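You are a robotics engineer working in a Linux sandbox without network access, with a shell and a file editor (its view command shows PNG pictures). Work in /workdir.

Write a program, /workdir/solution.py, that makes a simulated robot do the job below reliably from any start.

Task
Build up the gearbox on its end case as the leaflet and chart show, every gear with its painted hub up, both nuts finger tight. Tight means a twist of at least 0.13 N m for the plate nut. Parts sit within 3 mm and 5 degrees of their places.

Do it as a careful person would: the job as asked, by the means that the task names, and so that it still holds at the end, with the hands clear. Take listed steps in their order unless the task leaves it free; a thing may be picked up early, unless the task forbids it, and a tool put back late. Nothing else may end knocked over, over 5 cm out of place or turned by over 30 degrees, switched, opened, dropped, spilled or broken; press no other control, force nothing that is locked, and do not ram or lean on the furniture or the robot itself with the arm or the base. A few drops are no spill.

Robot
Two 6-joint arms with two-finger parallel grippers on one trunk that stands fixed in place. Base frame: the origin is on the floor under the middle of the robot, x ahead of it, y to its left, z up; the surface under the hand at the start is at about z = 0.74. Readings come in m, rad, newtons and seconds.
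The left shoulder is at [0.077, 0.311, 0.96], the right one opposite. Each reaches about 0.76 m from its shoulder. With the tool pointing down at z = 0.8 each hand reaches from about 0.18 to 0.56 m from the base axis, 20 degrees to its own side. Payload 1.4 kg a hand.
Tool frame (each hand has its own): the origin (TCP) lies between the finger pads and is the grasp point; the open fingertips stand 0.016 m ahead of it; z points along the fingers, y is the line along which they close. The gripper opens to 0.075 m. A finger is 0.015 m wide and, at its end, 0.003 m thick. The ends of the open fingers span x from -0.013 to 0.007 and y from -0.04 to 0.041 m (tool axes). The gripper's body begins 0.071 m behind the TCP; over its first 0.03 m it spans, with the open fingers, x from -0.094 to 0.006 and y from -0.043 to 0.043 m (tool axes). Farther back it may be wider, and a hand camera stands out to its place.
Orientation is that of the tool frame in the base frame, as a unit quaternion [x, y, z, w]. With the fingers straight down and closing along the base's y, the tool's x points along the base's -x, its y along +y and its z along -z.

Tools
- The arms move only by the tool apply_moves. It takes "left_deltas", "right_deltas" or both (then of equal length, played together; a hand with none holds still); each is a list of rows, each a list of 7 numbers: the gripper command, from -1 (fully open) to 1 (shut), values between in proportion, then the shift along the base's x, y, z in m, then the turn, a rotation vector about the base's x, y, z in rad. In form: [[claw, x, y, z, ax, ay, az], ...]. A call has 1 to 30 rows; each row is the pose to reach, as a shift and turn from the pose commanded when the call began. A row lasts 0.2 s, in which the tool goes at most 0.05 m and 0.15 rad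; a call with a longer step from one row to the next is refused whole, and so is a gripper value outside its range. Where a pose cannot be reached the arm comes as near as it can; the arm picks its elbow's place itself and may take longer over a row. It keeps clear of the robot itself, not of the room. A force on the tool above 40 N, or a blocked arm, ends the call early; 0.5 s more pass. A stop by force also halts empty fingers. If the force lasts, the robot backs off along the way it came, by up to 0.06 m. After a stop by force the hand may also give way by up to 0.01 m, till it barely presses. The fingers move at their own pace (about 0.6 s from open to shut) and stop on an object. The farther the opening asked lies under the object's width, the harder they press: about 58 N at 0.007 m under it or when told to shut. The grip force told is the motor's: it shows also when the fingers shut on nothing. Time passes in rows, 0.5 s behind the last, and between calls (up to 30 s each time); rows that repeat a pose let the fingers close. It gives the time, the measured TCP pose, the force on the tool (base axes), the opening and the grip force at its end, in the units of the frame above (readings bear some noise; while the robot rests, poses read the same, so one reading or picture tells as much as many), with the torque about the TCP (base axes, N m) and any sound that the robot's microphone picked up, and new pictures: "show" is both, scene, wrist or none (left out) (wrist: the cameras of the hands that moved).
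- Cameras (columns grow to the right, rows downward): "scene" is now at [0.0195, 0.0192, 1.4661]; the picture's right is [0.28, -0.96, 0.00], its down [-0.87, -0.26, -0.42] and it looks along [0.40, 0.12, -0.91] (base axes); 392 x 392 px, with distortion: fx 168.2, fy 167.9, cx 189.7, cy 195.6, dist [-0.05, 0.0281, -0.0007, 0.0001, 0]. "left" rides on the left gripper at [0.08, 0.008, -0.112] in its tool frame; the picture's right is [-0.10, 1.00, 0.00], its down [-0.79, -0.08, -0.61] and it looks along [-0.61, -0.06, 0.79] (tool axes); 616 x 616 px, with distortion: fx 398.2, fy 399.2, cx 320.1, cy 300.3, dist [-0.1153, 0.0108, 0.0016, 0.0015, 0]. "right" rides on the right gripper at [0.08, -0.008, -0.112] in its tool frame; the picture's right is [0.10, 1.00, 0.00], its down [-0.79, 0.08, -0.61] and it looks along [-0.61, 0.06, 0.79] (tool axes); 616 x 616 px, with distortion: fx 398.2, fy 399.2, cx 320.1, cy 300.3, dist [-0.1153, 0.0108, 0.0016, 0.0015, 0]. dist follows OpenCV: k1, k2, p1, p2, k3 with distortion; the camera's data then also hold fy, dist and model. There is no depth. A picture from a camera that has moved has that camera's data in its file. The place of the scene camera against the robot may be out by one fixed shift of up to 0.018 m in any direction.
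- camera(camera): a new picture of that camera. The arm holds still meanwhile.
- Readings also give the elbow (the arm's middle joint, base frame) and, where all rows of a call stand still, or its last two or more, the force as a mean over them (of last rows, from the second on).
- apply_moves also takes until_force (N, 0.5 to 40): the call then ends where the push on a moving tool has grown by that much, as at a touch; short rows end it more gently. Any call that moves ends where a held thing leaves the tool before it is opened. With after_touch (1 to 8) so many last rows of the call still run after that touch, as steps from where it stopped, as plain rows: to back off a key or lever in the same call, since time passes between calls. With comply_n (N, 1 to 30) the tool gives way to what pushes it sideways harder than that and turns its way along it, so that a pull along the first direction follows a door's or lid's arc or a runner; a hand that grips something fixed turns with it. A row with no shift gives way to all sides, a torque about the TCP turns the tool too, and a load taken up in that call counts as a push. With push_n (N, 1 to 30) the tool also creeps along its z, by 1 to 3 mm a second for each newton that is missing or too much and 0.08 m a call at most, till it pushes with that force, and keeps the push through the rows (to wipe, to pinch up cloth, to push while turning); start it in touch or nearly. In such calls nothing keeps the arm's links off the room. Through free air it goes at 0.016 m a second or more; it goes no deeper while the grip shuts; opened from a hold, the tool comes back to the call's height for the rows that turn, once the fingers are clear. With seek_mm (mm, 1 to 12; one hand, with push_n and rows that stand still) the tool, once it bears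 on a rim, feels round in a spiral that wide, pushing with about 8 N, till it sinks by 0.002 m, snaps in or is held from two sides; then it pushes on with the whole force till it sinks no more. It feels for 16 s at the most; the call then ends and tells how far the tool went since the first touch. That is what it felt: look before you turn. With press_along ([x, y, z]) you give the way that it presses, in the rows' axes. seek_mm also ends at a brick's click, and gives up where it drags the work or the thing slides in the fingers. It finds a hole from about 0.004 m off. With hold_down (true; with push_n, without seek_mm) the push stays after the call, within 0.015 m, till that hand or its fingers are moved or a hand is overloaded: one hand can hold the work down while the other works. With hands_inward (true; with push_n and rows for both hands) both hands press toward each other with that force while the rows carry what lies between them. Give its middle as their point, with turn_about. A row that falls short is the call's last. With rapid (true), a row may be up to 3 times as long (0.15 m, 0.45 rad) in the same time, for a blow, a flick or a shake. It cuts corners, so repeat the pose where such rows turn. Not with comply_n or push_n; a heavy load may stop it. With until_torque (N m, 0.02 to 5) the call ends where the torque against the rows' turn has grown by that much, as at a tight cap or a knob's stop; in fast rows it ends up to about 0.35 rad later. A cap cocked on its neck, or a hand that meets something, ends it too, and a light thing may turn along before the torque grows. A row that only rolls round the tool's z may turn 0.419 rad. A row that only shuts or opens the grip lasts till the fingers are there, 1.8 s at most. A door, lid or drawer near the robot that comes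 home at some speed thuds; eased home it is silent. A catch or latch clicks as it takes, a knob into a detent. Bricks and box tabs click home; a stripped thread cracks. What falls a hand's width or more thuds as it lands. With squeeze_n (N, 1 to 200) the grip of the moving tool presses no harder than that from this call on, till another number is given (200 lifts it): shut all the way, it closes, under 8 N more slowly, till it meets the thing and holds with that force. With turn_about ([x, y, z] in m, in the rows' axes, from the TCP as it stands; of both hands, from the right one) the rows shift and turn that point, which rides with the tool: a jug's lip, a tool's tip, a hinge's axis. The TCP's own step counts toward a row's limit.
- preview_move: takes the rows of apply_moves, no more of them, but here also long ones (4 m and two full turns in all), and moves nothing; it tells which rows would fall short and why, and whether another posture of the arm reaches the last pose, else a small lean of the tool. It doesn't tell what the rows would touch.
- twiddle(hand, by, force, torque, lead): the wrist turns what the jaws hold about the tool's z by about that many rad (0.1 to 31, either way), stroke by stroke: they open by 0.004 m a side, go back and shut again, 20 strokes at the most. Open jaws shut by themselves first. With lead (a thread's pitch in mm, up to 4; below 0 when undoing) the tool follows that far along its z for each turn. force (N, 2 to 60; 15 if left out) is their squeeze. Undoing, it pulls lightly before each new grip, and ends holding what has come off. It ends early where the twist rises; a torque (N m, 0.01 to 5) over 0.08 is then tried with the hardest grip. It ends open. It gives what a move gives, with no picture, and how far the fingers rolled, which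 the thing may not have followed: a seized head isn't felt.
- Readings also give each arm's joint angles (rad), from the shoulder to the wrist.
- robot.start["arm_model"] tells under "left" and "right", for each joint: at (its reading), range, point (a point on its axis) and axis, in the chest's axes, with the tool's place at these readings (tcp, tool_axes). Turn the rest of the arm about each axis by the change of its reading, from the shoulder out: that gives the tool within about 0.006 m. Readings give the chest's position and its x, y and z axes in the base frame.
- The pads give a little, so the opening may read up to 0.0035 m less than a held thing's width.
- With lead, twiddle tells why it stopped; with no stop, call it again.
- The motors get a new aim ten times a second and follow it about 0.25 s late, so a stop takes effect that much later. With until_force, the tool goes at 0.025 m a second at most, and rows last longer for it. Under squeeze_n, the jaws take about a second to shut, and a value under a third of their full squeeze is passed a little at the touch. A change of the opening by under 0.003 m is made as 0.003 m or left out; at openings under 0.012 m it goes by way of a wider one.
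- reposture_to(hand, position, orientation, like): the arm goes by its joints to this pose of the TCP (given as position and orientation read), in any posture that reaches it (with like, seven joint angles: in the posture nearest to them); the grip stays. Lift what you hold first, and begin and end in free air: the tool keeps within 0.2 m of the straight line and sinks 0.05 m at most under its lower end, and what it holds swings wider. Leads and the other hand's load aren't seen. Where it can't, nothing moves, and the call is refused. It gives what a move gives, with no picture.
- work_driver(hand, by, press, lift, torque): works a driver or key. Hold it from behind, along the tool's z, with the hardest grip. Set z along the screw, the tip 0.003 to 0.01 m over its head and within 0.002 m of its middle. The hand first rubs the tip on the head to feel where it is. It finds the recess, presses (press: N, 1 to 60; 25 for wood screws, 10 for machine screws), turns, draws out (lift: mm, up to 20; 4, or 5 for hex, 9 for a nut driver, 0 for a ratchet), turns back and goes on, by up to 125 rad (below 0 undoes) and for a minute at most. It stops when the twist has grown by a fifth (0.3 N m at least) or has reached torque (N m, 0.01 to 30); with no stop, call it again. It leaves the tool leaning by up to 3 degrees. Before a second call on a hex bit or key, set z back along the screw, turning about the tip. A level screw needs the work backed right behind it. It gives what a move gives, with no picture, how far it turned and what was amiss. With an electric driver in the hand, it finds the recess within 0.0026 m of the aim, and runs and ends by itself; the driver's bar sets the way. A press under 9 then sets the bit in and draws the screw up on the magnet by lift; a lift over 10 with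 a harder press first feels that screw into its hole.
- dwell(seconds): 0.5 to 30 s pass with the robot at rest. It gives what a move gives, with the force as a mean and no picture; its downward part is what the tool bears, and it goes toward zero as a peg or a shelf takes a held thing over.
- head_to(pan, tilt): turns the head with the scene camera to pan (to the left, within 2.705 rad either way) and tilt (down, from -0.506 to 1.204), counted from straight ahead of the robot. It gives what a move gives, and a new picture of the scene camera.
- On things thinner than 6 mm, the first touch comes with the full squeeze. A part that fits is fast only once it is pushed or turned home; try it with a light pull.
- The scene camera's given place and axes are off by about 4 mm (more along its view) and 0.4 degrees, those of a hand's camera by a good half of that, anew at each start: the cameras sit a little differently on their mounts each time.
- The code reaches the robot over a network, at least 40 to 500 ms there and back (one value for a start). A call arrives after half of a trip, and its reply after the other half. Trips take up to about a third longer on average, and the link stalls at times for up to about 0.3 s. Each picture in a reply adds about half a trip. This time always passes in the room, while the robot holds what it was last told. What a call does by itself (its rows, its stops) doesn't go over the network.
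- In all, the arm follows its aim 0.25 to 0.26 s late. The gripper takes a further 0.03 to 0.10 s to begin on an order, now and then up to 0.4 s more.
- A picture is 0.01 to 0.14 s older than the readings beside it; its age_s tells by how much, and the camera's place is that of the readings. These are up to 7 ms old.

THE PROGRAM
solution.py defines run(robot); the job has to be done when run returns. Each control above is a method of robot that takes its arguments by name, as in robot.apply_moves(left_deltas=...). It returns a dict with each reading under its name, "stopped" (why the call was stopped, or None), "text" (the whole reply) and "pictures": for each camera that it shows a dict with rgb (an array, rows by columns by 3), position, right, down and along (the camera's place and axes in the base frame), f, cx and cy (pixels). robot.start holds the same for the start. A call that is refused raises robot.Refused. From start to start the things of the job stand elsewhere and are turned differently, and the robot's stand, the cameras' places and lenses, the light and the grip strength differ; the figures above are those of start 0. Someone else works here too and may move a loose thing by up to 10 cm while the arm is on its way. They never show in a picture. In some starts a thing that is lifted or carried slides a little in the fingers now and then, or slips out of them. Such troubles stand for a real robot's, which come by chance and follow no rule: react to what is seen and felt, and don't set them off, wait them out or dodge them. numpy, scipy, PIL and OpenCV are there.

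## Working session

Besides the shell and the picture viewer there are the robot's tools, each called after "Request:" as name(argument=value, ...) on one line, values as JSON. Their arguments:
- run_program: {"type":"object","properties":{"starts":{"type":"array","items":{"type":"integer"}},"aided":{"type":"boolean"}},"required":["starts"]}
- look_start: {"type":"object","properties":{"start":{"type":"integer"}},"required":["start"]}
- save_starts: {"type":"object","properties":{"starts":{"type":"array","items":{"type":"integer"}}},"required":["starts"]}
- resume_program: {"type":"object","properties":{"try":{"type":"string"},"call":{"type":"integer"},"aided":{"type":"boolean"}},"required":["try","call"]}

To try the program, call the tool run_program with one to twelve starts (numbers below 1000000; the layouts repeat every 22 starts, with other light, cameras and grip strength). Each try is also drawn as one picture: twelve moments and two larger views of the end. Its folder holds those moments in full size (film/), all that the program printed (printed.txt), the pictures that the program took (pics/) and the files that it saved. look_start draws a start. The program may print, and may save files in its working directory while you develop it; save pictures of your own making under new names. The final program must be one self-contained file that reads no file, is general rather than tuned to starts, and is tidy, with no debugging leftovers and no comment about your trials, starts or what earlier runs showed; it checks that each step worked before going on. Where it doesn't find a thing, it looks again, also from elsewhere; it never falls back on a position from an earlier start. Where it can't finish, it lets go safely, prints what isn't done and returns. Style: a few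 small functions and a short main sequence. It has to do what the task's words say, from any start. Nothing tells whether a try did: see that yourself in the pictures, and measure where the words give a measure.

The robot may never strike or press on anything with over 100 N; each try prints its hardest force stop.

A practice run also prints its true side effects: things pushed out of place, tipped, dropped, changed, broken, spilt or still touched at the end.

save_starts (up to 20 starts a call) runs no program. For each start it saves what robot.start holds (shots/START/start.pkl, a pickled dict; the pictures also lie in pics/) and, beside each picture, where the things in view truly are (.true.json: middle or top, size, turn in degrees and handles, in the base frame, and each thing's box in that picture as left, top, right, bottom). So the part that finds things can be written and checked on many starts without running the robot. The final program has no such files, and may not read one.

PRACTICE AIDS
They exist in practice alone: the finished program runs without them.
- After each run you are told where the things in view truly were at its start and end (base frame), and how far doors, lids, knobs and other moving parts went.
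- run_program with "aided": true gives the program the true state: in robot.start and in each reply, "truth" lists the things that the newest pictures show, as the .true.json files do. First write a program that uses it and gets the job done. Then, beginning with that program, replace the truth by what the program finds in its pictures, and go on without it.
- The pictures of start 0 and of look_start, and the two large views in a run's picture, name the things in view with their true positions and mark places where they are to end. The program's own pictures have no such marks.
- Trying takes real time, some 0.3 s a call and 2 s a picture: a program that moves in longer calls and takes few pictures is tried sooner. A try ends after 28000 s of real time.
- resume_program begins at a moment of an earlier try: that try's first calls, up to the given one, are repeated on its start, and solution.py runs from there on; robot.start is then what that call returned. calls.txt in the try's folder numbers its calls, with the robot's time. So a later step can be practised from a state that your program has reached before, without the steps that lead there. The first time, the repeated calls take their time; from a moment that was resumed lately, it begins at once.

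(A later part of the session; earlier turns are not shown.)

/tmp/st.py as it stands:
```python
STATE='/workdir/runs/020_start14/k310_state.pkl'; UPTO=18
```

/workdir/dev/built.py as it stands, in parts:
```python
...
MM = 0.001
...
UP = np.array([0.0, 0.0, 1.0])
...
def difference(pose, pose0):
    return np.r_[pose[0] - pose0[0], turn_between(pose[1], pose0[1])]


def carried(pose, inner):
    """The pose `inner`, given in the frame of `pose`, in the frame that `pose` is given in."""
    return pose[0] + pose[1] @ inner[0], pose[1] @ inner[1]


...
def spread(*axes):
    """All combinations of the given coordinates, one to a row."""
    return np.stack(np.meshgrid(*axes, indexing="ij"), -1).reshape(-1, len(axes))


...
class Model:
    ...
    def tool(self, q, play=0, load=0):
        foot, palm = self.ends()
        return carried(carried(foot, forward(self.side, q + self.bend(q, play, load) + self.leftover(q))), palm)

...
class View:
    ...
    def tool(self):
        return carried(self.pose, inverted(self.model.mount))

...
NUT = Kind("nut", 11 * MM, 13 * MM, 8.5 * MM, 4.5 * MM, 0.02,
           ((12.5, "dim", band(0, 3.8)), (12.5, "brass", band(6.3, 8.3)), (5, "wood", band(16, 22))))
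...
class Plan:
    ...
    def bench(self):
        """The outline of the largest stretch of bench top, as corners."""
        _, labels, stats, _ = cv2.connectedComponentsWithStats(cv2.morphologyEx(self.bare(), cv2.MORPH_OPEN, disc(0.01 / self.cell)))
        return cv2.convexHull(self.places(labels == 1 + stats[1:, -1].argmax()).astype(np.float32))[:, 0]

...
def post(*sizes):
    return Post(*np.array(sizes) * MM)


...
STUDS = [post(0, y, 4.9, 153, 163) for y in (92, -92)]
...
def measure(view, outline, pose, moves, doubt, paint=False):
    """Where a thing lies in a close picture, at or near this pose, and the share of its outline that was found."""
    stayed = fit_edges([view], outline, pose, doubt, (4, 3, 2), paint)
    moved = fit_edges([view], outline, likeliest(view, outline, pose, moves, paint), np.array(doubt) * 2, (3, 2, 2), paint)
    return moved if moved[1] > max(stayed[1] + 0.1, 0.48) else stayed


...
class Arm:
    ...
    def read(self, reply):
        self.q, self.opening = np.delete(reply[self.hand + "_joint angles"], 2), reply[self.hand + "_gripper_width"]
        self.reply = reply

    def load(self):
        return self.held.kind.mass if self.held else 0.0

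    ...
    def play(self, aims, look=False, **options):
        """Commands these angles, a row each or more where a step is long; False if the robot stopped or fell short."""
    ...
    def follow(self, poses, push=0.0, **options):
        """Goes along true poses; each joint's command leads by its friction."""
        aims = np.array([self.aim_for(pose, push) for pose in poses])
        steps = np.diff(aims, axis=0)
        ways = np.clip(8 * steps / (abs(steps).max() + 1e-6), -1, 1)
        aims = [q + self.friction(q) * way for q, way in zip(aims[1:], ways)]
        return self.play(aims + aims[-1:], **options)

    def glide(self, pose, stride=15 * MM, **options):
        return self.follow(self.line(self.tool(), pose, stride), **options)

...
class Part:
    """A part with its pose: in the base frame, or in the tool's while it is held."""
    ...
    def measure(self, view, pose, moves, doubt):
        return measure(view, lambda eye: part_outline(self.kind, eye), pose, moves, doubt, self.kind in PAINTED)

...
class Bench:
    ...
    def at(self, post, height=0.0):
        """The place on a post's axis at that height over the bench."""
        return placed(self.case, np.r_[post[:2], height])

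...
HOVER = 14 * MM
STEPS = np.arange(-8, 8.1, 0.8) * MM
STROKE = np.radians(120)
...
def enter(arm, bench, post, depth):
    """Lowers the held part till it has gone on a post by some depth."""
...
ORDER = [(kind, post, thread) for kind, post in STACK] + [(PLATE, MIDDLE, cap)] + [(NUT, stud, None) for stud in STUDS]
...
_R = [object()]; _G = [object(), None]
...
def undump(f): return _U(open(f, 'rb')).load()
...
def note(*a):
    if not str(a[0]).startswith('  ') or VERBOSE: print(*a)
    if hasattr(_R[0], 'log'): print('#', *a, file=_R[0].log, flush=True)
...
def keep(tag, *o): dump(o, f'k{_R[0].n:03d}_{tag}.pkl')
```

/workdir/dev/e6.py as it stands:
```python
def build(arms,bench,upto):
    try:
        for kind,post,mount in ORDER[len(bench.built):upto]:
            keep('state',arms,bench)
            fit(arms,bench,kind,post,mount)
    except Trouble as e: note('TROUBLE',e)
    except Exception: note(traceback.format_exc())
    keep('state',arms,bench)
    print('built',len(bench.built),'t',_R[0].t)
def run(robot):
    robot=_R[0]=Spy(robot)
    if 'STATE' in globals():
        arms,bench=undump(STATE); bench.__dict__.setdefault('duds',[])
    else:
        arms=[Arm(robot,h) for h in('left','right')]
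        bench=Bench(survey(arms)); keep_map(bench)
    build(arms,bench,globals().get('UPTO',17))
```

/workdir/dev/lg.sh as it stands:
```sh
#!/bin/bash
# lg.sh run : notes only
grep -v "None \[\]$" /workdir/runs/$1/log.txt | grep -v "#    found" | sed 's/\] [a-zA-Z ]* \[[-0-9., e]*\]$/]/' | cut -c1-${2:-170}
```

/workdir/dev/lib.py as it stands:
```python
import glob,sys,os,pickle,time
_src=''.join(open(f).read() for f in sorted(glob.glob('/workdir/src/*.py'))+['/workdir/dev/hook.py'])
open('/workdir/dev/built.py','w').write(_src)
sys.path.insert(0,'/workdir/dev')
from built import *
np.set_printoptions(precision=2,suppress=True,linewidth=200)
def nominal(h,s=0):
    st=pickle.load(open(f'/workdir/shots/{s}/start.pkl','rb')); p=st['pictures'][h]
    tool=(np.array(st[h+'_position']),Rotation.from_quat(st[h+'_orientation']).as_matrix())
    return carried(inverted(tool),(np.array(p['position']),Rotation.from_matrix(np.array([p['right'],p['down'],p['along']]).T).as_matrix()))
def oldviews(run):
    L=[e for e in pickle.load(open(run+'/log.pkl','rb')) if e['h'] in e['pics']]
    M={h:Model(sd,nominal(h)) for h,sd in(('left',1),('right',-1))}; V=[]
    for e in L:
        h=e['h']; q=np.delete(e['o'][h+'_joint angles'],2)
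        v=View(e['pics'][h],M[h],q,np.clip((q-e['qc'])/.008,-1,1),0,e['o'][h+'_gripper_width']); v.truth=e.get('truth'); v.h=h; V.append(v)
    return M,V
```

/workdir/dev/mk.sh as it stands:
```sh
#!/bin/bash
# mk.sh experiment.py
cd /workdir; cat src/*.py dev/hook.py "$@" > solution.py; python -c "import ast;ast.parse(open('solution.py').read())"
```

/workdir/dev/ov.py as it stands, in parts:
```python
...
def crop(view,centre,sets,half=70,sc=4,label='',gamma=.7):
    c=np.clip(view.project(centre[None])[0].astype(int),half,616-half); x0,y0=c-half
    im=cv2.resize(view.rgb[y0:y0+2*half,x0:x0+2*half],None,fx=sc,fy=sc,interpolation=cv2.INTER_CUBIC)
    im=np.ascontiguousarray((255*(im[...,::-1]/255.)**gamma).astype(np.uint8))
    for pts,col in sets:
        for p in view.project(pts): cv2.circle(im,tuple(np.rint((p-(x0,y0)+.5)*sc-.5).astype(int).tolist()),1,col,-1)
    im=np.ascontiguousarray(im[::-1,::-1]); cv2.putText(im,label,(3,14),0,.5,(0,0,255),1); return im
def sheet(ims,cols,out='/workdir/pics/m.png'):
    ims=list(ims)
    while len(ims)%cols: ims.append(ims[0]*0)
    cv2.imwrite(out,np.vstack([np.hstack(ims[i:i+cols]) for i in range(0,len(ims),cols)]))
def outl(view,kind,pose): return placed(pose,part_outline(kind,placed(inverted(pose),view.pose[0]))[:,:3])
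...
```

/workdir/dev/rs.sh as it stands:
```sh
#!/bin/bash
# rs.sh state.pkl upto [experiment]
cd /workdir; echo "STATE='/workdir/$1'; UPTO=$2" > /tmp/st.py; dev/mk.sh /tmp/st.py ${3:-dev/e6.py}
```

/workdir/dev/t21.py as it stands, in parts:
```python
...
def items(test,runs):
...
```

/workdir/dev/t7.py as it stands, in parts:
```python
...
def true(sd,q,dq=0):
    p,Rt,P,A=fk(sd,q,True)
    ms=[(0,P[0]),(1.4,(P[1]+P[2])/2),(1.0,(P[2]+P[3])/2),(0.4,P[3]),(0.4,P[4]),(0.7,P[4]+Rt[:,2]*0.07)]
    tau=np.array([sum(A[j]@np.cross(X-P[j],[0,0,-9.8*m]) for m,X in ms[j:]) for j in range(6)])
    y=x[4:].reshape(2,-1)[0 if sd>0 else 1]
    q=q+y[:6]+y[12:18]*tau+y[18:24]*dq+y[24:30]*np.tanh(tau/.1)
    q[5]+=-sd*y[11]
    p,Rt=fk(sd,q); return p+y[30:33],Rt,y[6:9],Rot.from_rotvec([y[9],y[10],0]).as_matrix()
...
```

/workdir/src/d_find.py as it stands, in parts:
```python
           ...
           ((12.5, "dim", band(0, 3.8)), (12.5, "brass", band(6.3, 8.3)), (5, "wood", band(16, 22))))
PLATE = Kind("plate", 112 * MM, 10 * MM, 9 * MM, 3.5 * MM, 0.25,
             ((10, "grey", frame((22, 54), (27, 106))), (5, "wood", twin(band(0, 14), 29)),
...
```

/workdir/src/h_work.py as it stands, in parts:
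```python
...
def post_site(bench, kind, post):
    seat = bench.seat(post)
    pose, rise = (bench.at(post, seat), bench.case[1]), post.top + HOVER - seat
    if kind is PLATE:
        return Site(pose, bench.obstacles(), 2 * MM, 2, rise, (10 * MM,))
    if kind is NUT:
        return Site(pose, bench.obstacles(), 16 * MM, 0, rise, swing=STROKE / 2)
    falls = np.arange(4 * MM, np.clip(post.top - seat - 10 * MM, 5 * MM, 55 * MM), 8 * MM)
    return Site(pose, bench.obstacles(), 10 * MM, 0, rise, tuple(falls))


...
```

Request:
resume_program(try="020_start14", call=310)

```text
start 14: the program ran to its end; ended at 961 s after 71 calls; force stops 0; side effects: none; picture: runs/022_start14/film.png
truly, at the start (base frame, m): eighteen tooth gear middle [0.714, 0.285, 0.75], turned 37.0 degrees; forty tooth gear middle [0.642, 0.503, 0.75], turned -93.0 degrees; twenty-three tooth gear middle [0.513, 0.491, 0.75], turned -81.0 degrees; spacer sleeve middle [0.357, 0.096, 0.745], turned 117.0 degrees; synchro hub middle [0.641, -0.197, 0.745], turned -115.0 degrees; twenty-three tooth gear middle [0.382, 0.28, 0.75], turned 19.0 degrees; thirty-five tooth gear middle [0.392, 0.398, 0.75], turned -64.0 degrees; spacer sleeve middle [0.434, -0.136, 0.745], turned 130.0 degrees; spacer sleeve middle [0.617, -0.018, 0.745], turned -125.0 degrees; twenty-seven tooth gear middle [0.441, 0.498, 0.75], turned 88.0 degrees; thirty-one tooth gear middle [0.493, 0.397, 0.75], turned 95.0 degrees; spacer sleeve middle [0.345, -0.107, 0.745], turned 76.0 degrees; synchro hub middle [0.353, 0.002, 0.745], turned 42.0 degrees; thirty-one tooth gear middle [0.664, 0.141, 0.75], turned 150.0 degrees; twenty-seven tooth gear middle [0.55, 0.308, 0.75], turned 138.0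 degrees; sealed bearing middle [0.528, -0.44, 0.746], turned 159.0 degrees
truly, at the end (base frame, m): eighteen tooth gear middle [0.5, 0.139, 0.78], turned 10.0 degrees; forty tooth gear middle [0.5, 0.081, 0.78], turned -105.0 degrees; twenty-three tooth gear middle [0.465, 0.16, 0.78], turned -123.0 degrees; spacer sleeve middle [0.5, 0.081, 0.825], turned 146.0 degrees; synchro hub middle [0.5, 0.081, 0.855], turned -86.0 degrees; twenty-three tooth gear middle [0.5, 0.139, 0.81], turned 17.0 degrees; thirty-five tooth gear middle [0.5, 0.081, 0.81], turned -85.0 degrees; spacer sleeve middle [0.5, 0.139, 0.825], turned 172.0 degrees; twenty-seven tooth gear middle [0.5, 0.139, 0.84], turned 32.0 degrees; thirty-one tooth gear middle [0.5, 0.081, 0.84], turned 78.0 degrees; spacer sleeve middle [0.5, 0.139, 0.795], turned 123.0 degrees; synchro hub middle [0.5, 0.081, 0.795], turned 15.0 degrees; thirty-one tooth gear middle [0.5, 0.139, 0.87], turned 171.0 degrees; twenty-seven tooth gear middle [0.5, 0.081, 0.87], turned 112.0 degrees; sealed bearing middle [0.5, 0.081, 0.886], turned -127.0 degrees; sealed bearing middle [0.5, 0.139, 0.886], turned 174.0 degrees
the plate was not gripped well
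the plate was not gripped well
the plate was not gripped well
the plate was not gripped well
the plate was not gripped well
the plate was not gripped well
the plate was not gripped well
the plate was not gripped well
TROUBLE the plate could not be fitted
built 17 t 960.8
```

```bash
cd /workdir; dev/lg.sh 022_start14 | head -40; ls runs/022_start14/*.pkl; python dev/ov.py 2 300 1 $(ls runs/022_start14/k*_see.pkl | head -2)
```

```text
#   > plate right cost 1.0 [48.  0.]
#    loc 12 [-0.8  0.2 -0.8 -0.6  2.7  1. ]
#    see 0.85 [-0.8  0.2 -0.9  0.  -0.  -4.7]
#    poise [ 2.1  2.8 11.3] [ 1.9  4.8 -1.6  6.3 -3.2  3.2]
#    poise [ 0.7  1.9 10.8] [ 1.1  3.   1.1  4.1 -3.7  1.7]
#    down [ 0.5  2.5 -0.1  5.8  3.9  0.8] width 13.7 [-1.5, -0.8, 2.0]
# the plate was not gripped well
#    loc 418 [ 0.7  0.  -0.   1.9 -1.1  1.2]
#    loc 347 [ 0.1  0.3 -0.3 -1.4  1.3  4.7]
#   > plate right cost 1.0 [48.  0.]
#    loc 0 [ 0.5 -0.2  0.5  0.2 -1.8 -0.7]
#    see 0.79 [ 0.3  0.5  0.2  0.  -0.  -6.3]
#    poise [ 0.   1.  11.8] [ 1.1  2.5  1.   4.9 -2.2  1.5]
#    down [0.3 2.4 0.1 5.2 5.2 2.6] width 13.7 [-3.3, -1.9, 1.6]
# the plate was not gripped well
#    loc 389 [ 0.3 -0.7  0.1 -0.3 -0.6 -2.4]
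#    loc 379 [-0.2  0.5 -0.1 -0.6  1.   2.3]
#   > plate right cost 1.0 [48.  0.]
#    loc 27 [-0.3 -0.9 -1.  -0.6  2.9 -2.1]
#    see 0.84 [-0.9 -0.3 -0.8  0.  -0.  -4.4]
#    poise [ 0.2  3.2 10.5] [-0.1  0.7  2.4  4.6 -1.   0.3]
#    poise [-0.4  2.1 12.9] [-1.3  0.8  3.4  3.4 -1.6 -0.7]
#    poise [ 0.2  0.1 12.6] [-1.1  0.9  3.9  3.1 -1.6 -1.7]
#    down [-0.9  0.9 -0.6  0.8  4.4 -0.3] width 13.7 [-1.6, -0.7, 2.3]
# the plate was not gripped well
#    loc 398 [ 0.1  0.3  0.1  1.1 -0.8  0.2]
#    loc 323 [ 0.2  0.2  0.2  0.9 -1.3  0.4]
#   > plate right cost 1.0 [48.  0.]
#    loc 0 [ 0.3  0.6  0.7  0.4 -2.1  1.4]
#    see 0.86 [-0.9 -0.7 -0.7 -0.  -0.  -0.6]
#    poise [ 1.9  0.5 11.8] [-0.8 -1.   7.1  1.7 -1.1 -1.5]
#    down [ 1.1  1.3 -0.4  1.5  3.9  3.9] width 13.7 [-2.1, -1.2, 0.9]
# the plate was not gripped well
#    loc 411 [ 0.1 -0.8 -0.8 -2.1  1.8 -0.3]
#    loc 338 [ 0.7 -0.3  0.4 -0.3 -3.  -1.3]
#   > plate right cost 1.0 [48.  0.]
#    loc 25 [-0.2 -0.3 -0.4 -0.1  1.4 -0.8]
#    see 0.85 [-0.6 -0.9 -1.2 -0.  -0.  -0.9]
#    poise [-0.  -0.4 13.6] [-0.3 -0.2  7.5  0.7 -0.5 -1.9]
#    down [-1.2  0.9 -1.   2.1  7.4  3.4] width 13.7 [-2.5, -1.1, 1.9]
runs/022_start14/k000_state.pkl
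runs/022_start14/k004_see.pkl
runs/022_start14/k012_look.pkl
runs/022_start14/k013_see.pkl
runs/022_start14/k020_look.pkl
runs/022_start14/k021_see.pkl
runs/022_start14/k030_look.pkl
runs/022_start14/k031_see.pkl
runs/022_start14/k038_look.pkl
runs/022_start14/k039_see.pkl
runs/022_start14/k046_look.pkl
runs/022_start14/k047_see.pkl
runs/022_start14/k054_look.pkl
runs/022_start14/k055_see.pkl
runs/022_start14/k062_look.pkl
runs/022_start14/k063_see.pkl
runs/022_start14/k071_look.pkl
runs/022_start14/k071_state.pkl
```

View /workdir/pics/m.png

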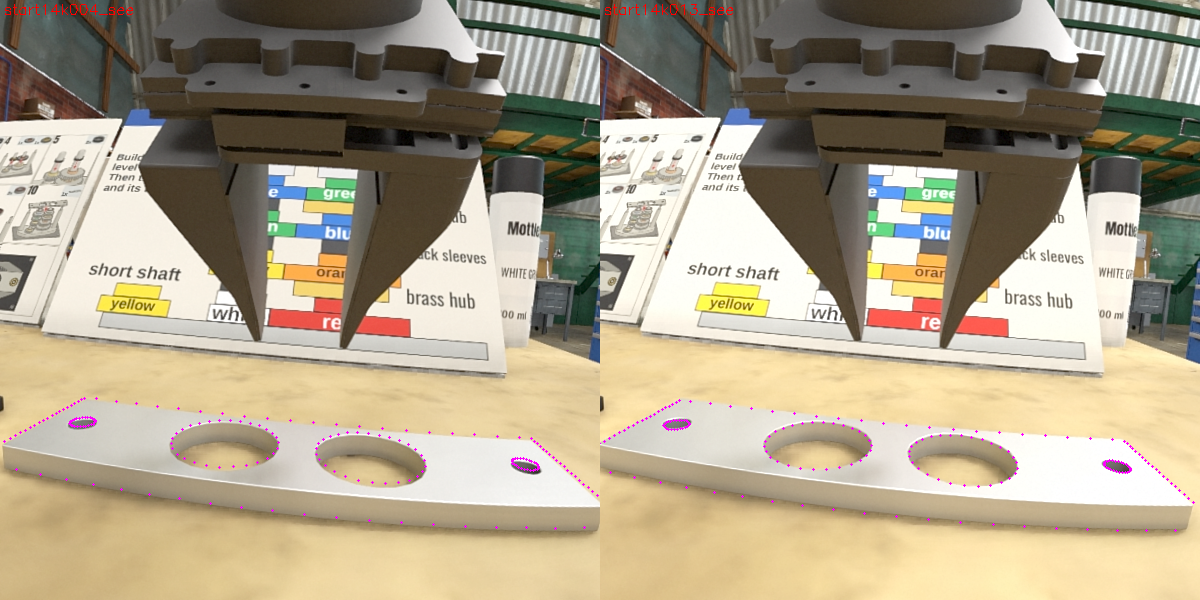

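```bash
cd /workdir; sed -i 's/PLATE = Kind("plate", 112 \* MM, 10 \* MM, 9 \* MM/PLATE = Kind("plate", 112 * MM, 10 * MM, 7.5 * MM/' src/d_find.py; sed -i 's/return Site(pose, bench.obstacles(), 2 \* MM, 2, rise/return Site(pose, bench.obstacles(), 6 * MM, 2, rise/' src/h_work.py; dev/rs.sh runs/020_start14/k310_state.pkl 18
```

```text
(no output)
```

Request:
resume_program(try="020_start14", call=310)

```text
start 14: the program ran to its end; ended at 843 s after 31 calls; force stops 0; side effects: none; picture: runs/023_start14/film.png
truly, at the start (base frame, m): eighteen tooth gear middle [0.714, 0.285, 0.75], turned 37.0 degrees; forty tooth gear middle [0.642, 0.503, 0.75], turned -93.0 degrees; twenty-three tooth gear middle [0.513, 0.491, 0.75], turned -81.0 degrees; spacer sleeve middle [0.357, 0.096, 0.745], turned 117.0 degrees; synchro hub middle [0.641, -0.197, 0.745], turned -115.0 degrees; twenty-three tooth gear middle [0.382, 0.28, 0.75], turned 19.0 degrees; thirty-five tooth gear middle [0.392, 0.398, 0.75], turned -64.0 degrees; spacer sleeve middle [0.434, -0.136, 0.745], turned 130.0 degrees; spacer sleeve middle [0.617, -0.018, 0.745], turned -125.0 degrees; twenty-seven tooth gear middle [0.441, 0.498, 0.75], turned 88.0 degrees; thirty-one tooth gear middle [0.493, 0.397, 0.75], turned 95.0 degrees; spacer sleeve middle [0.345, -0.107, 0.745], turned 76.0 degrees; synchro hub middle [0.353, 0.002, 0.745], turned 42.0 degrees; thirty-one tooth gear middle [0.664, 0.141, 0.75], turned 150.0 degrees; twenty-seven tooth gear middle [0.55, 0.308, 0.75], turned 138.0 degrees; sealed bearing middle [0.528, -0.44, 0.746], turned 159.0 degrees
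truly, at the end (base frame, m): eighteen tooth gear middle [0.5, 0.139, 0.78], turned 10.0 degrees; forty tooth gear middle [0.5, 0.081, 0.78], turned -105.0 degrees; twenty-three tooth gear middle [0.465, 0.16, 0.78], turned -123.0 degrees; synchro hub middle [0.5, 0.081, 0.855], turned -86.0 degrees; twenty-three tooth gear middle [0.5, 0.139, 0.81], turned 17.0 degrees; thirty-five tooth gear middle [0.5, 0.081, 0.81], turned -85.0 degrees; twenty-seven tooth gear middle [0.5, 0.139, 0.84], turned 32.0 degrees; thirty-one tooth gear middle [0.5, 0.081, 0.84], turned 78.0 degrees; spacer sleeve middle [0.5, 0.139, 0.795], turned 123.0 degrees; synchro hub middle [0.5, 0.081, 0.795], turned 15.0 degrees; thirty-one tooth gear middle [0.5, 0.139, 0.87], turned 171.0 degrees; twenty-seven tooth gear middle [0.5, 0.081, 0.87], turned 112.0 degrees; sealed bearing middle [0.5, 0.081, 0.886], turned -126.0 degrees; sealed bearing middle [0.5, 0.139, 0.886], turned 173.0 degrees; bearing plate middle [0.5, 0.11, 0.888], turned 90.0 degrees; plate nut middle [0.324, -0.263, 0.747], turned -28.0 degrees
the plate cannot be brought to its place in this hold
built 18 t 842.9
```

```bash
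cd /workdir; dev/lg.sh 023_start14 | head -60; python dev/ov.py 2 300 1 $(ls runs/023_start14/k*_{over,after}.pkl | sort | tail -4)
```

```text
#   > plate right cost 1.0 [48.  0.]
#    loc 6 [-0.9  0.8 -0.7  0.   2.3  2. ]
#    see 0.86 [-0.6 -0.7 -0.7  0.  -0.  -6.6]
#    poise [ 2.4  3.  11.1] [ 1.6  4.3 -1.6  5.8 -4.1  1.9]
#    poise [ 0.2  1.7 11.6] [ 1.3  3.5 -0.1  4.5 -3.   0.2]
#    down [-0.1  3.1 -1.3  6.2  6.   3.7] width 13.7 [-3.8, -1.2, 0.8]
# the plate cannot be brought to its place in this hold
#    stand [375. -75. 740.] 0.0
#   > plate left cost 0.6 [20.   0.2]
#    loc 85 [ 0.1 -1.   0.6 -3.1 -2.2 -2.3]
#    see 0.71 [ 0.7 -0.4 -0.3 -0.  -0.   6.5]
#    poise [-0.8  0.4 12.3] [ 2.9  3.2 -1.9  2.3 -2.   4. ]
#    down [-2.8 -2.2 -0.3  1.8  3.9 -4.9] width 13.9 [-2.8, 3.1, -0.4]
#    held 0.61 [ 1.2 -0.2 -1.3 -0.4 -2.5  0.3]
#    case 0.64 [-1.2 -0.4 -0.3  1.2 -0.1 -1.3]
#    poise [-1.2 -0.2  9.1] [ 2.8  6.4 -6.1  5.3  1.6  4.8]
#    poise [-0.   0.1  9.4] [ 2.8  5.5 -4.   3.2  1.4  5. ]
#    on [-0.5 -1.2 -7.8  7.5 19.8  1.5] [-3.2, 3.0, -3.0]
#    low [-1.   1.3  7.1  1.2  2.   7.7] [4.4, -0.6, 1.3]
```

View /workdir/pics/m.png

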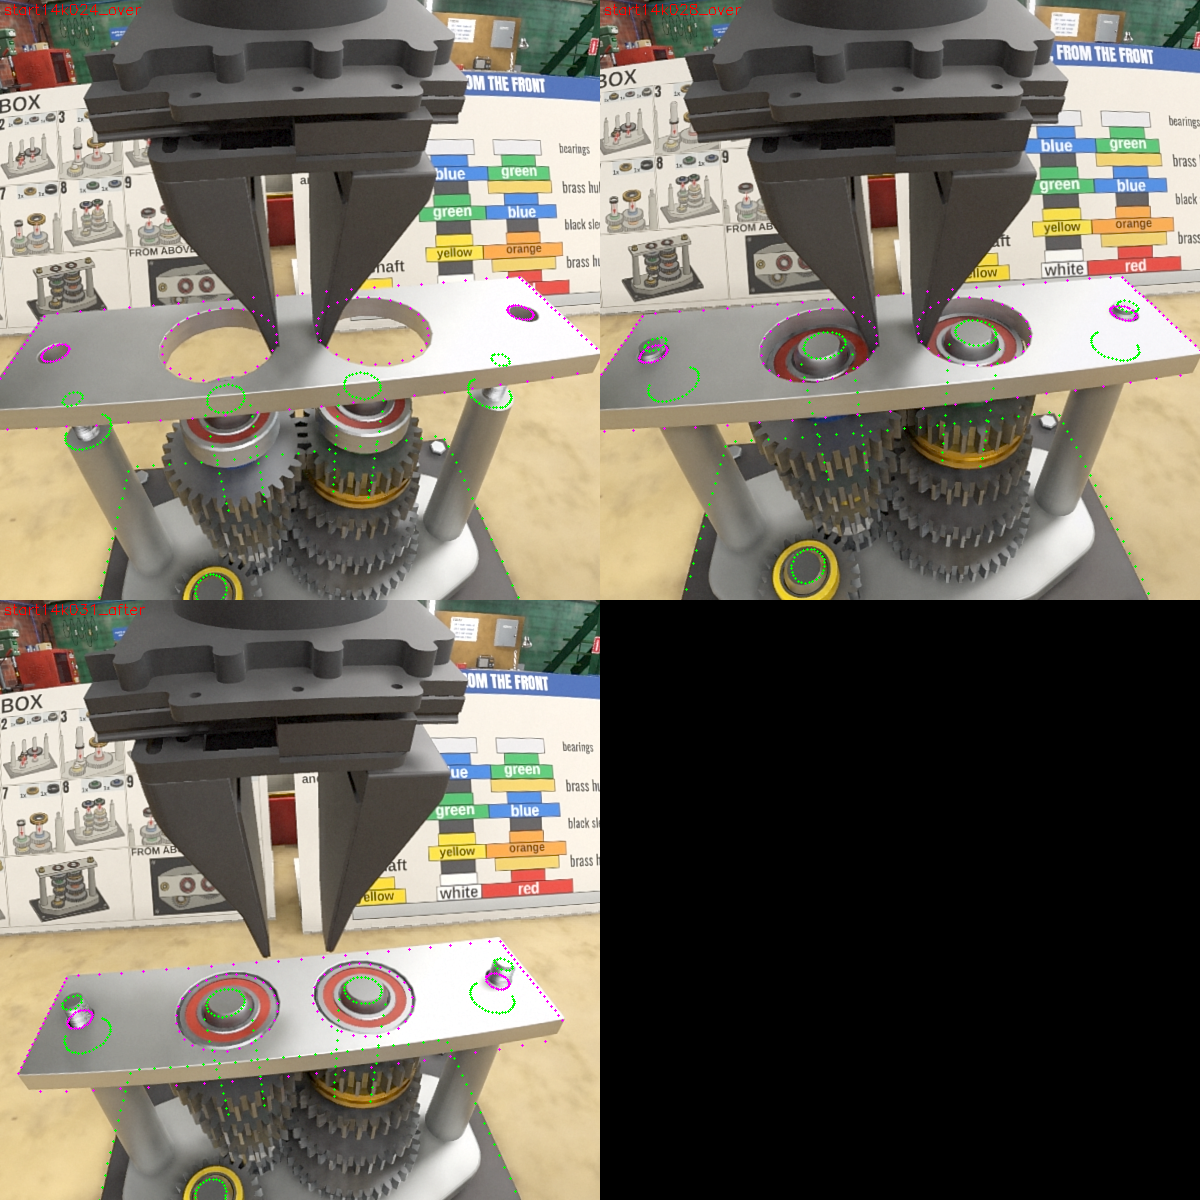

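```bash
cd /workdir; cat > dev/e14.py <<'E'
PITCH=1.5*MM
def nut_truth(post,bench):
    t=[x for x in (_R[0].truth or []) if 'nut' in x.get('name','')]
    return [( [round(v*1e3,1) for v in x.get('middle',[0,0,0])], {k:v for k,v in x.items() if k not in('name','middle','box','size')}) for x in t]
def screw(arm,bench,post):
    grip, case, pose_at = enter(arm, bench, post, -2*MM)
    height = post.top + difference(arm.tool(), pose_at(post.top))[2]
    arm.play([arm.aim],look=True); keep('over',arm.view,arm.held,case,0.15); note('start',height*1e3,nut_truth(post,bench), np.degrees([grip.yaw,np.arccos(-grip.inner[1][2,2])]))
    A=np.linspace(0,STROKE,17)
    for k in range(STROKES):
        ok=arm.follow([pose_at(height-PITCH*a/2/np.pi,-a) for a in A],push=1.5,look=True)
        height-=PITCH/3
        h=arm.hand
        note('turn',k,ok,difference(arm.tool(),pose_at(height,-STROKE))*1e3,'w %.1f'%(arm.opening*1e3),arm.reply[h+'_force'],arm.reply[h+'_ft_torque'],nut_truth(post,bench))
        keep('over',arm.view,arm.held,case,0.15)
        arm.grip(2*NUT.neck+16*MM)
        arm.follow([pose_at(height,-a) for a in A[::-1]])
        note('   back',difference(arm.tool(),pose_at(height))*1e3)
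        arm.grip(0,squeeze_n=15)
        note('   shut',difference(arm.tool(),pose_at(height))*1e3,'w %.1f'%(arm.opening*1e3))
    arm.held=None; arm.grip(2*NUT.neck+16*MM); arm.glide(pose_at(post.top+HOVER),look=True)
    bench.built.append(Part(NUT,(bench.at(post,post.foot),bench.case[1])))
    note('end',nut_truth(post,bench))
ORDER[18:]=[(NUT,s,screw) for s in STUDS]
STROKES=6
E
cat dev/e6.py >> dev/e14.py; dev/rs.sh runs/023_start14/k031_state.pkl 19 dev/e14.py; tail -2 runs/023_start14/calls.txt; head -3 runs/023_start14/calls.txt; python -c "
import json;print(json.load(open('/workdir/shots/3/pics/000_scene.true.json')))" | cut -c1-600
```

```text
340 840.9 s apply_moves
341 842.9 s apply_moves
1 1.3 s reposture_to
2 2.7 s reposture_to
3 4.5 s apply_moves
{'time_s': 0.0, 'things': [{'name': 'eighteen tooth gear', 'centre': [0.677, 0.279, 0.75], 'size': [0.035, 0.035, 0.02], 'yaw': -100.0, 'tilt': 0, 'foot_top_z': [0.74, 0.76], 'box': [157, 163, 164, 169]}, {'name': 'forty tooth gear', 'centre': [0.609, 0.517, 0.75], 'size': [0.079, 0.079, 0.02], 'yaw': 58.0, 'tilt': 0, 'foot_top_z': [0.74, 0.76], 'box': [115, 167, 127, 177]}, {'name': 'twenty-three tooth gear', 'centre': [0.499, 0.561, 0.75], 'size': [0.045, 0.045, 0.02], 'yaw': -61.0, 'tilt': 0, 'foot_top_z': [0.74, 0.76]}, {'name': 'spacer sleeve', 'centre': [0.496, -0.074, 0.745], 'size': [0
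```

```bash
cd /workdir; python - <<'E'
p='dev/e14.py'; s=open(p).read()
a=s.index("def nut_truth"); b=s.index("def screw")
s=s[:a]+'''def nut_truth(post,bench):
    T=_R[0].truth or []
    if isinstance(T,dict): T=T.get('things',T)
    return [{k:v for k,v in x.items() if k not in('name','box','size')} for x in T if 'nut' in x.get('name','') and x['centre'][2]>0.8]
'''+s[b:]
open(p,'w').write(s)
E
grep -n "truth" dev/t*.py | head -3; dev/rs.sh runs/023_start14/k031_state.pkl 19 dev/e14.py
```

```text
dev/t12.py:7:        for t in v.truth or []: T[tuple(t['centre'])]=t
```

Request:
resume_program(try="023_start14", call=341, aided=true)

```text
start 14: the program ran to its end; ended at 948 s after 36 calls; force stops 0; side effects: none; picture: runs/024_start14/film.png
truly, at the start (base frame, m): eighteen tooth gear middle [0.714, 0.285, 0.75], turned 37.0 degrees; forty tooth gear middle [0.642, 0.503, 0.75], turned -93.0 degrees; twenty-three tooth gear middle [0.513, 0.491, 0.75], turned -81.0 degrees; spacer sleeve middle [0.357, 0.096, 0.745], turned 117.0 degrees; synchro hub middle [0.641, -0.197, 0.745], turned -115.0 degrees; twenty-three tooth gear middle [0.382, 0.28, 0.75], turned 19.0 degrees; thirty-five tooth gear middle [0.392, 0.398, 0.75], turned -64.0 degrees; spacer sleeve middle [0.434, -0.136, 0.745], turned 130.0 degrees; spacer sleeve middle [0.617, -0.018, 0.745], turned -125.0 degrees; twenty-seven tooth gear middle [0.441, 0.498, 0.75], turned 88.0 degrees; thirty-one tooth gear middle [0.493, 0.397, 0.75], turned 95.0 degrees; spacer sleeve middle [0.345, -0.107, 0.745], turned 76.0 degrees; synchro hub middle [0.353, 0.002, 0.745], turned 42.0 degrees; thirty-one tooth gear middle [0.664, 0.141, 0.75], turned 150.0 degrees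; twenty-seven tooth gear middle [0.55, 0.308, 0.75], turned 138.0 degrees; sealed bearing middle [0.528, -0.44, 0.746], turned 159.0 degrees
truly, at the end (base frame, m): eighteen tooth gear middle [0.5, 0.139, 0.78], turned 10.0 degrees; forty tooth gear middle [0.5, 0.081, 0.78], turned -105.0 degrees; twenty-three tooth gear middle [0.465, 0.16, 0.78], turned -123.0 degrees; synchro hub middle [0.5, 0.081, 0.855], turned -86.0 degrees; twenty-three tooth gear middle [0.5, 0.139, 0.81], turned 17.0 degrees; thirty-five tooth gear middle [0.5, 0.081, 0.81], turned -85.0 degrees; twenty-seven tooth gear middle [0.5, 0.139, 0.84], turned 32.0 degrees; thirty-one tooth gear middle [0.5, 0.081, 0.84], turned 78.0 degrees; synchro hub middle [0.5, 0.081, 0.795], turned 15.0 degrees; thirty-one tooth gear middle [0.5, 0.139, 0.87], turned 171.0 degrees; twenty-seven tooth gear middle [0.5, 0.081, 0.87], turned 112.0 degrees; sealed bearing middle [0.5, 0.081, 0.886], turned -127.0 degrees; sealed bearing middle [0.5, 0.139, 0.886], turned 174.0 degrees; bearing plate middle [0.5, 0.109, 0.888], turned 90.0 degrees; plate nut middle [0.5, 0.202, 0.906], turned 82.0 degrees; plate nut middle [0.47, -0.329, 0.747], turned 176.0 degrees
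start 159.61578114004578 [{'centre': [0.496, 0.198, 0.909], 'yaw': 79.0, 'tilt': 1, 'foot_top_z': [0.903, 0.916]}] [-3.4 35.5]
turn 0 True [  3.4  -1.1   1.7   3.3 -15.4  10.7] w 15.9 [-3.6, -0.4, -0.2] [0.04, -0.02, 0.05] [{'centre': [0.501, 0.205, 0.909], 'yaw': -41.0, 'tilt': 1, 'foot_top_z': [0.903, 0.916]}]
turn 1 True [ 1.3  0.1  1.5  3.3  3.9 17.6] w 16.3 [-3.1, -0.8, 0.3] [-0.01, 0.11, 0.05] [{'centre': [0.5, 0.202, 0.908], 'yaw': -158.0, 'tilt': 0, 'foot_top_z': [0.901, 0.914]}]
turn 2 True [ 1.4 -1.2  1.6 -4.6 -3.5 13.5] w 16.3 [-3.2, -0.5, -0.1] [0.02, 0.0, 0.05] [{'centre': [0.5, 0.202, 0.907], 'yaw': 82.0, 'tilt': 0, 'foot_top_z': [0.901, 0.914]}]
turn 3 True [ 1.6 -0.8  0.7  4.2 -4.  17. ] w 16.3 [-4.0, -0.8, 0.0] [-0.01, 0.06, 0.04] [{'centre': [0.5, 0.202, 0.907], 'yaw': -38.0, 'tilt': 0, 'foot_top_z': [0.9, 0.913]}]
turn 4 True [ 1.7 -0.9  0.8 -4.4 -8.7 19.9] w 16.3 [-3.5, -0.9, 1.1] [-0.03, 0.09, 0.06] [{'centre': [0.5, 0.202, 0.906], 'yaw': -157.0, 'tilt': 0, 'foot_top_z': [0.9, 0.913]}]
turn 5 True [ 1.2 -0.4  1.1 -0.3 -2.7 16.6] w 16.3 [-3.5, -0.7, 0.5] [-0.01, 0.03, 0.05] [{'centre': [0.5, 0.202, 0.906], 'yaw': 82.0, 'tilt': 0, 'foot_top_z': [0.899, 0.912]}]
end [{'centre': [0.5, 0.202, 0.906], 'yaw': 82.0, 'tilt': 0, 'foot_top_z': [0.899, 0.912]}]
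built 19 t 948.0
```

```bash
cd /workdir; dev/lg.sh 024_start14 230 | head -60; python dev/ov.py 3 60 3 $(ls runs/024_start14/k*_{see,over}.pkl | sort | head -6)
```

```text
#   > nut left cost 0.6 [ 35.  -63.5]
#    loc 72 [-0.3 -0.  -0.2  0.9 -1.1 -1.9]
#    see 0.93 [ 0.6  0.2  0.1 -0.   0.  25.7]
#    poise [ 1.2 -1.5  9.5] [ 3.2  2.3 -0.5  2.7  1.6  4.7]
#    down [-0.  -3.2  3.5 -9.8 -0.9  2. ] width 15.9 [-1.1, 4.1, 0.1]
#    held 0.87 [ -2.3  -0.1   3.4  11.9 -11.3  13.6]
#    case 0.57 [-0.9 -0.8  0.4 -0.  -0.  -0.2]
#    poise [-0.6  0.2  9.4] [ 1.8  1.1  1.8 -0.8 -1.8  4.5]
#    on [-1.1  0.4 -3.4  6.9 19.   1.1] [-3.8, 3.0, 1.3]
# start 159.61578114004578 [{'centre': [0.496, 0.198, 0.909], 'yaw': 79.0, 'tilt': 1, 'foot_top_z': [0.903, 0.916]}] [-3.4 35.5]
# turn 0 True [  3.4  -1.1   1.7   3.3 -15.4  10.7] w 15.9 [-3.6, -0.4, -0.2] [0.04, -0.02, 0.05] [{'centre': [0.501, 0.205, 0.909], 'yaw': -41.0, 'tilt': 1, 'foot_top_z': [0.903, 0.916]}]
#    back [ 0.9  0.5  0.7 -2.8  0.4 -9.4]
#    shut [ 0.3  0.7  0.6 -5.4 -2.7  5.9] w 16.3
# turn 1 True [ 1.3  0.1  1.5  3.3  3.9 17.6] w 16.3 [-3.1, -0.8, 0.3] [-0.01, 0.11, 0.05] [{'centre': [0.5, 0.202, 0.908], 'yaw': -158.0, 'tilt': 0, 'foot_top_z': [0.901, 0.914]}]
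#    back [ 1.8  1.   0.5 -6.1 -1.5 -8.9]
#    shut [ 1.2  0.9  1.5 -2.8 -3.4  3.1] w 16.3
# turn 2 True [ 1.4 -1.2  1.6 -4.6 -3.5 13.5] w 16.3 [-3.2, -0.5, -0.1] [0.02, 0.0, 0.05] [{'centre': [0.5, 0.202, 0.907], 'yaw': 82.0, 'tilt': 0, 'foot_top_z': [0.901, 0.914]}]
#    back [ 0.9  3.2  0.6 -5.9 -4.  -9.3]
#    shut [ 1.1  1.5  0.4 -7.7 -4.6  6.1] w 16.3
# turn 3 True [ 1.6 -0.8  0.7  4.2 -4.  17. ] w 16.3 [-4.0, -0.8, 0.0] [-0.01, 0.06, 0.04] [{'centre': [0.5, 0.202, 0.907], 'yaw': -38.0, 'tilt': 0, 'foot_top_z': [0.9, 0.913]}]
#    back [ 0.8  1.3  0.3 -6.8 -2.4 -7.3]
#    shut [ 1.3  0.8  1.3 -3.6 -4.9  4.2] w 16.3
# turn 4 True [ 1.7 -0.9  0.8 -4.4 -8.7 19.9] w 16.3 [-3.5, -0.9, 1.1] [-0.03, 0.09, 0.06] [{'centre': [0.5, 0.202, 0.906], 'yaw': -157.0, 'tilt': 0, 'foot_top_z': [0.9, 0.913]}]
#    back [  1.    1.3   0.5  -6.3  -3.4 -10.6]
#    shut [ 1.1  0.8  0.8 -4.2 -5.1  6.3] w 16.3
# turn 5 True [ 1.2 -0.4  1.1 -0.3 -2.7 16.6] w 16.3 [-3.5, -0.7, 0.5] [-0.01, 0.03, 0.05] [{'centre': [0.5, 0.202, 0.906], 'yaw': 82.0, 'tilt': 0, 'foot_top_z': [0.899, 0.912]}]
#    back [ 2.1  2.7 -0.1 -5.9 -0.6 -5.1]
#    shut [ 2.   2.3  0.1 -4.3 -2.8  5.2] w 16.3
# end [{'centre': [0.5, 0.202, 0.906], 'yaw': 82.0, 'tilt': 0, 'foot_top_z': [0.899, 0.912]}]
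```

View /workdir/pics/m.png

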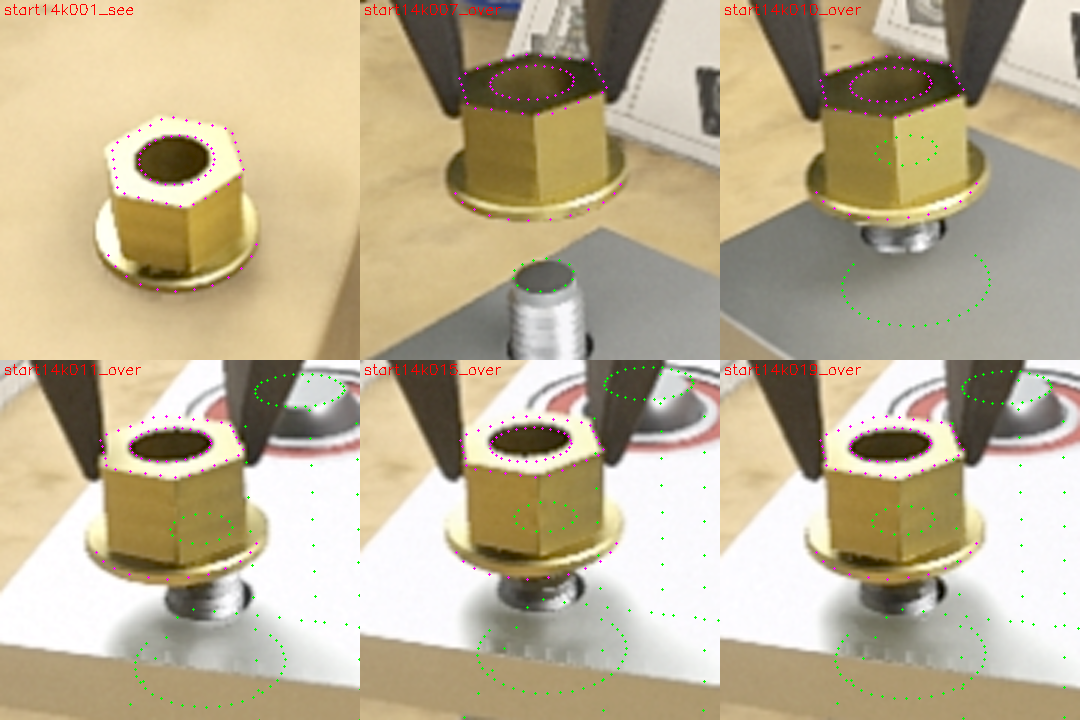

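```bash
cd /workdir; cat > dev/t27.py <<'E'
import sys; sys.path.insert(0,'/workdir/dev')
from lib import *
from ov import crop,sheet,outl
ims=[]
v,part=undump('runs/024_start14/k001_see.pkl')
pose,sh=part.measure(v,part.pose,spread(STEPS,STEPS,[0],[0],[0],np.radians(np.arange(-30,30,6))),[2*MM,2*MM,0.1*MM,0,0,.05]); print(sh,pose[0]*1e3)
ims.append(crop(v,pose[0]+UP*.006,[(outl(v,NUT,pose),(255,0,255))],half=40,sc=8,gamma=1))
for k in (7,10,19):
    v,held,case,_=undump(f'runs/024_start14/k{k:03d}_over.pkl')
    P=carried(v.tool(),held.pose)
    ims.append(crop(v,P[0]+UP*.004,[(outl(v,NUT,P),(255,0,255))],half=40,sc=8,gamma=1))
sheet(ims,2)
E
python dev/t27.py
```

```text
0.9285714285714286 [ 337.42 -255.3   740.  ]
```

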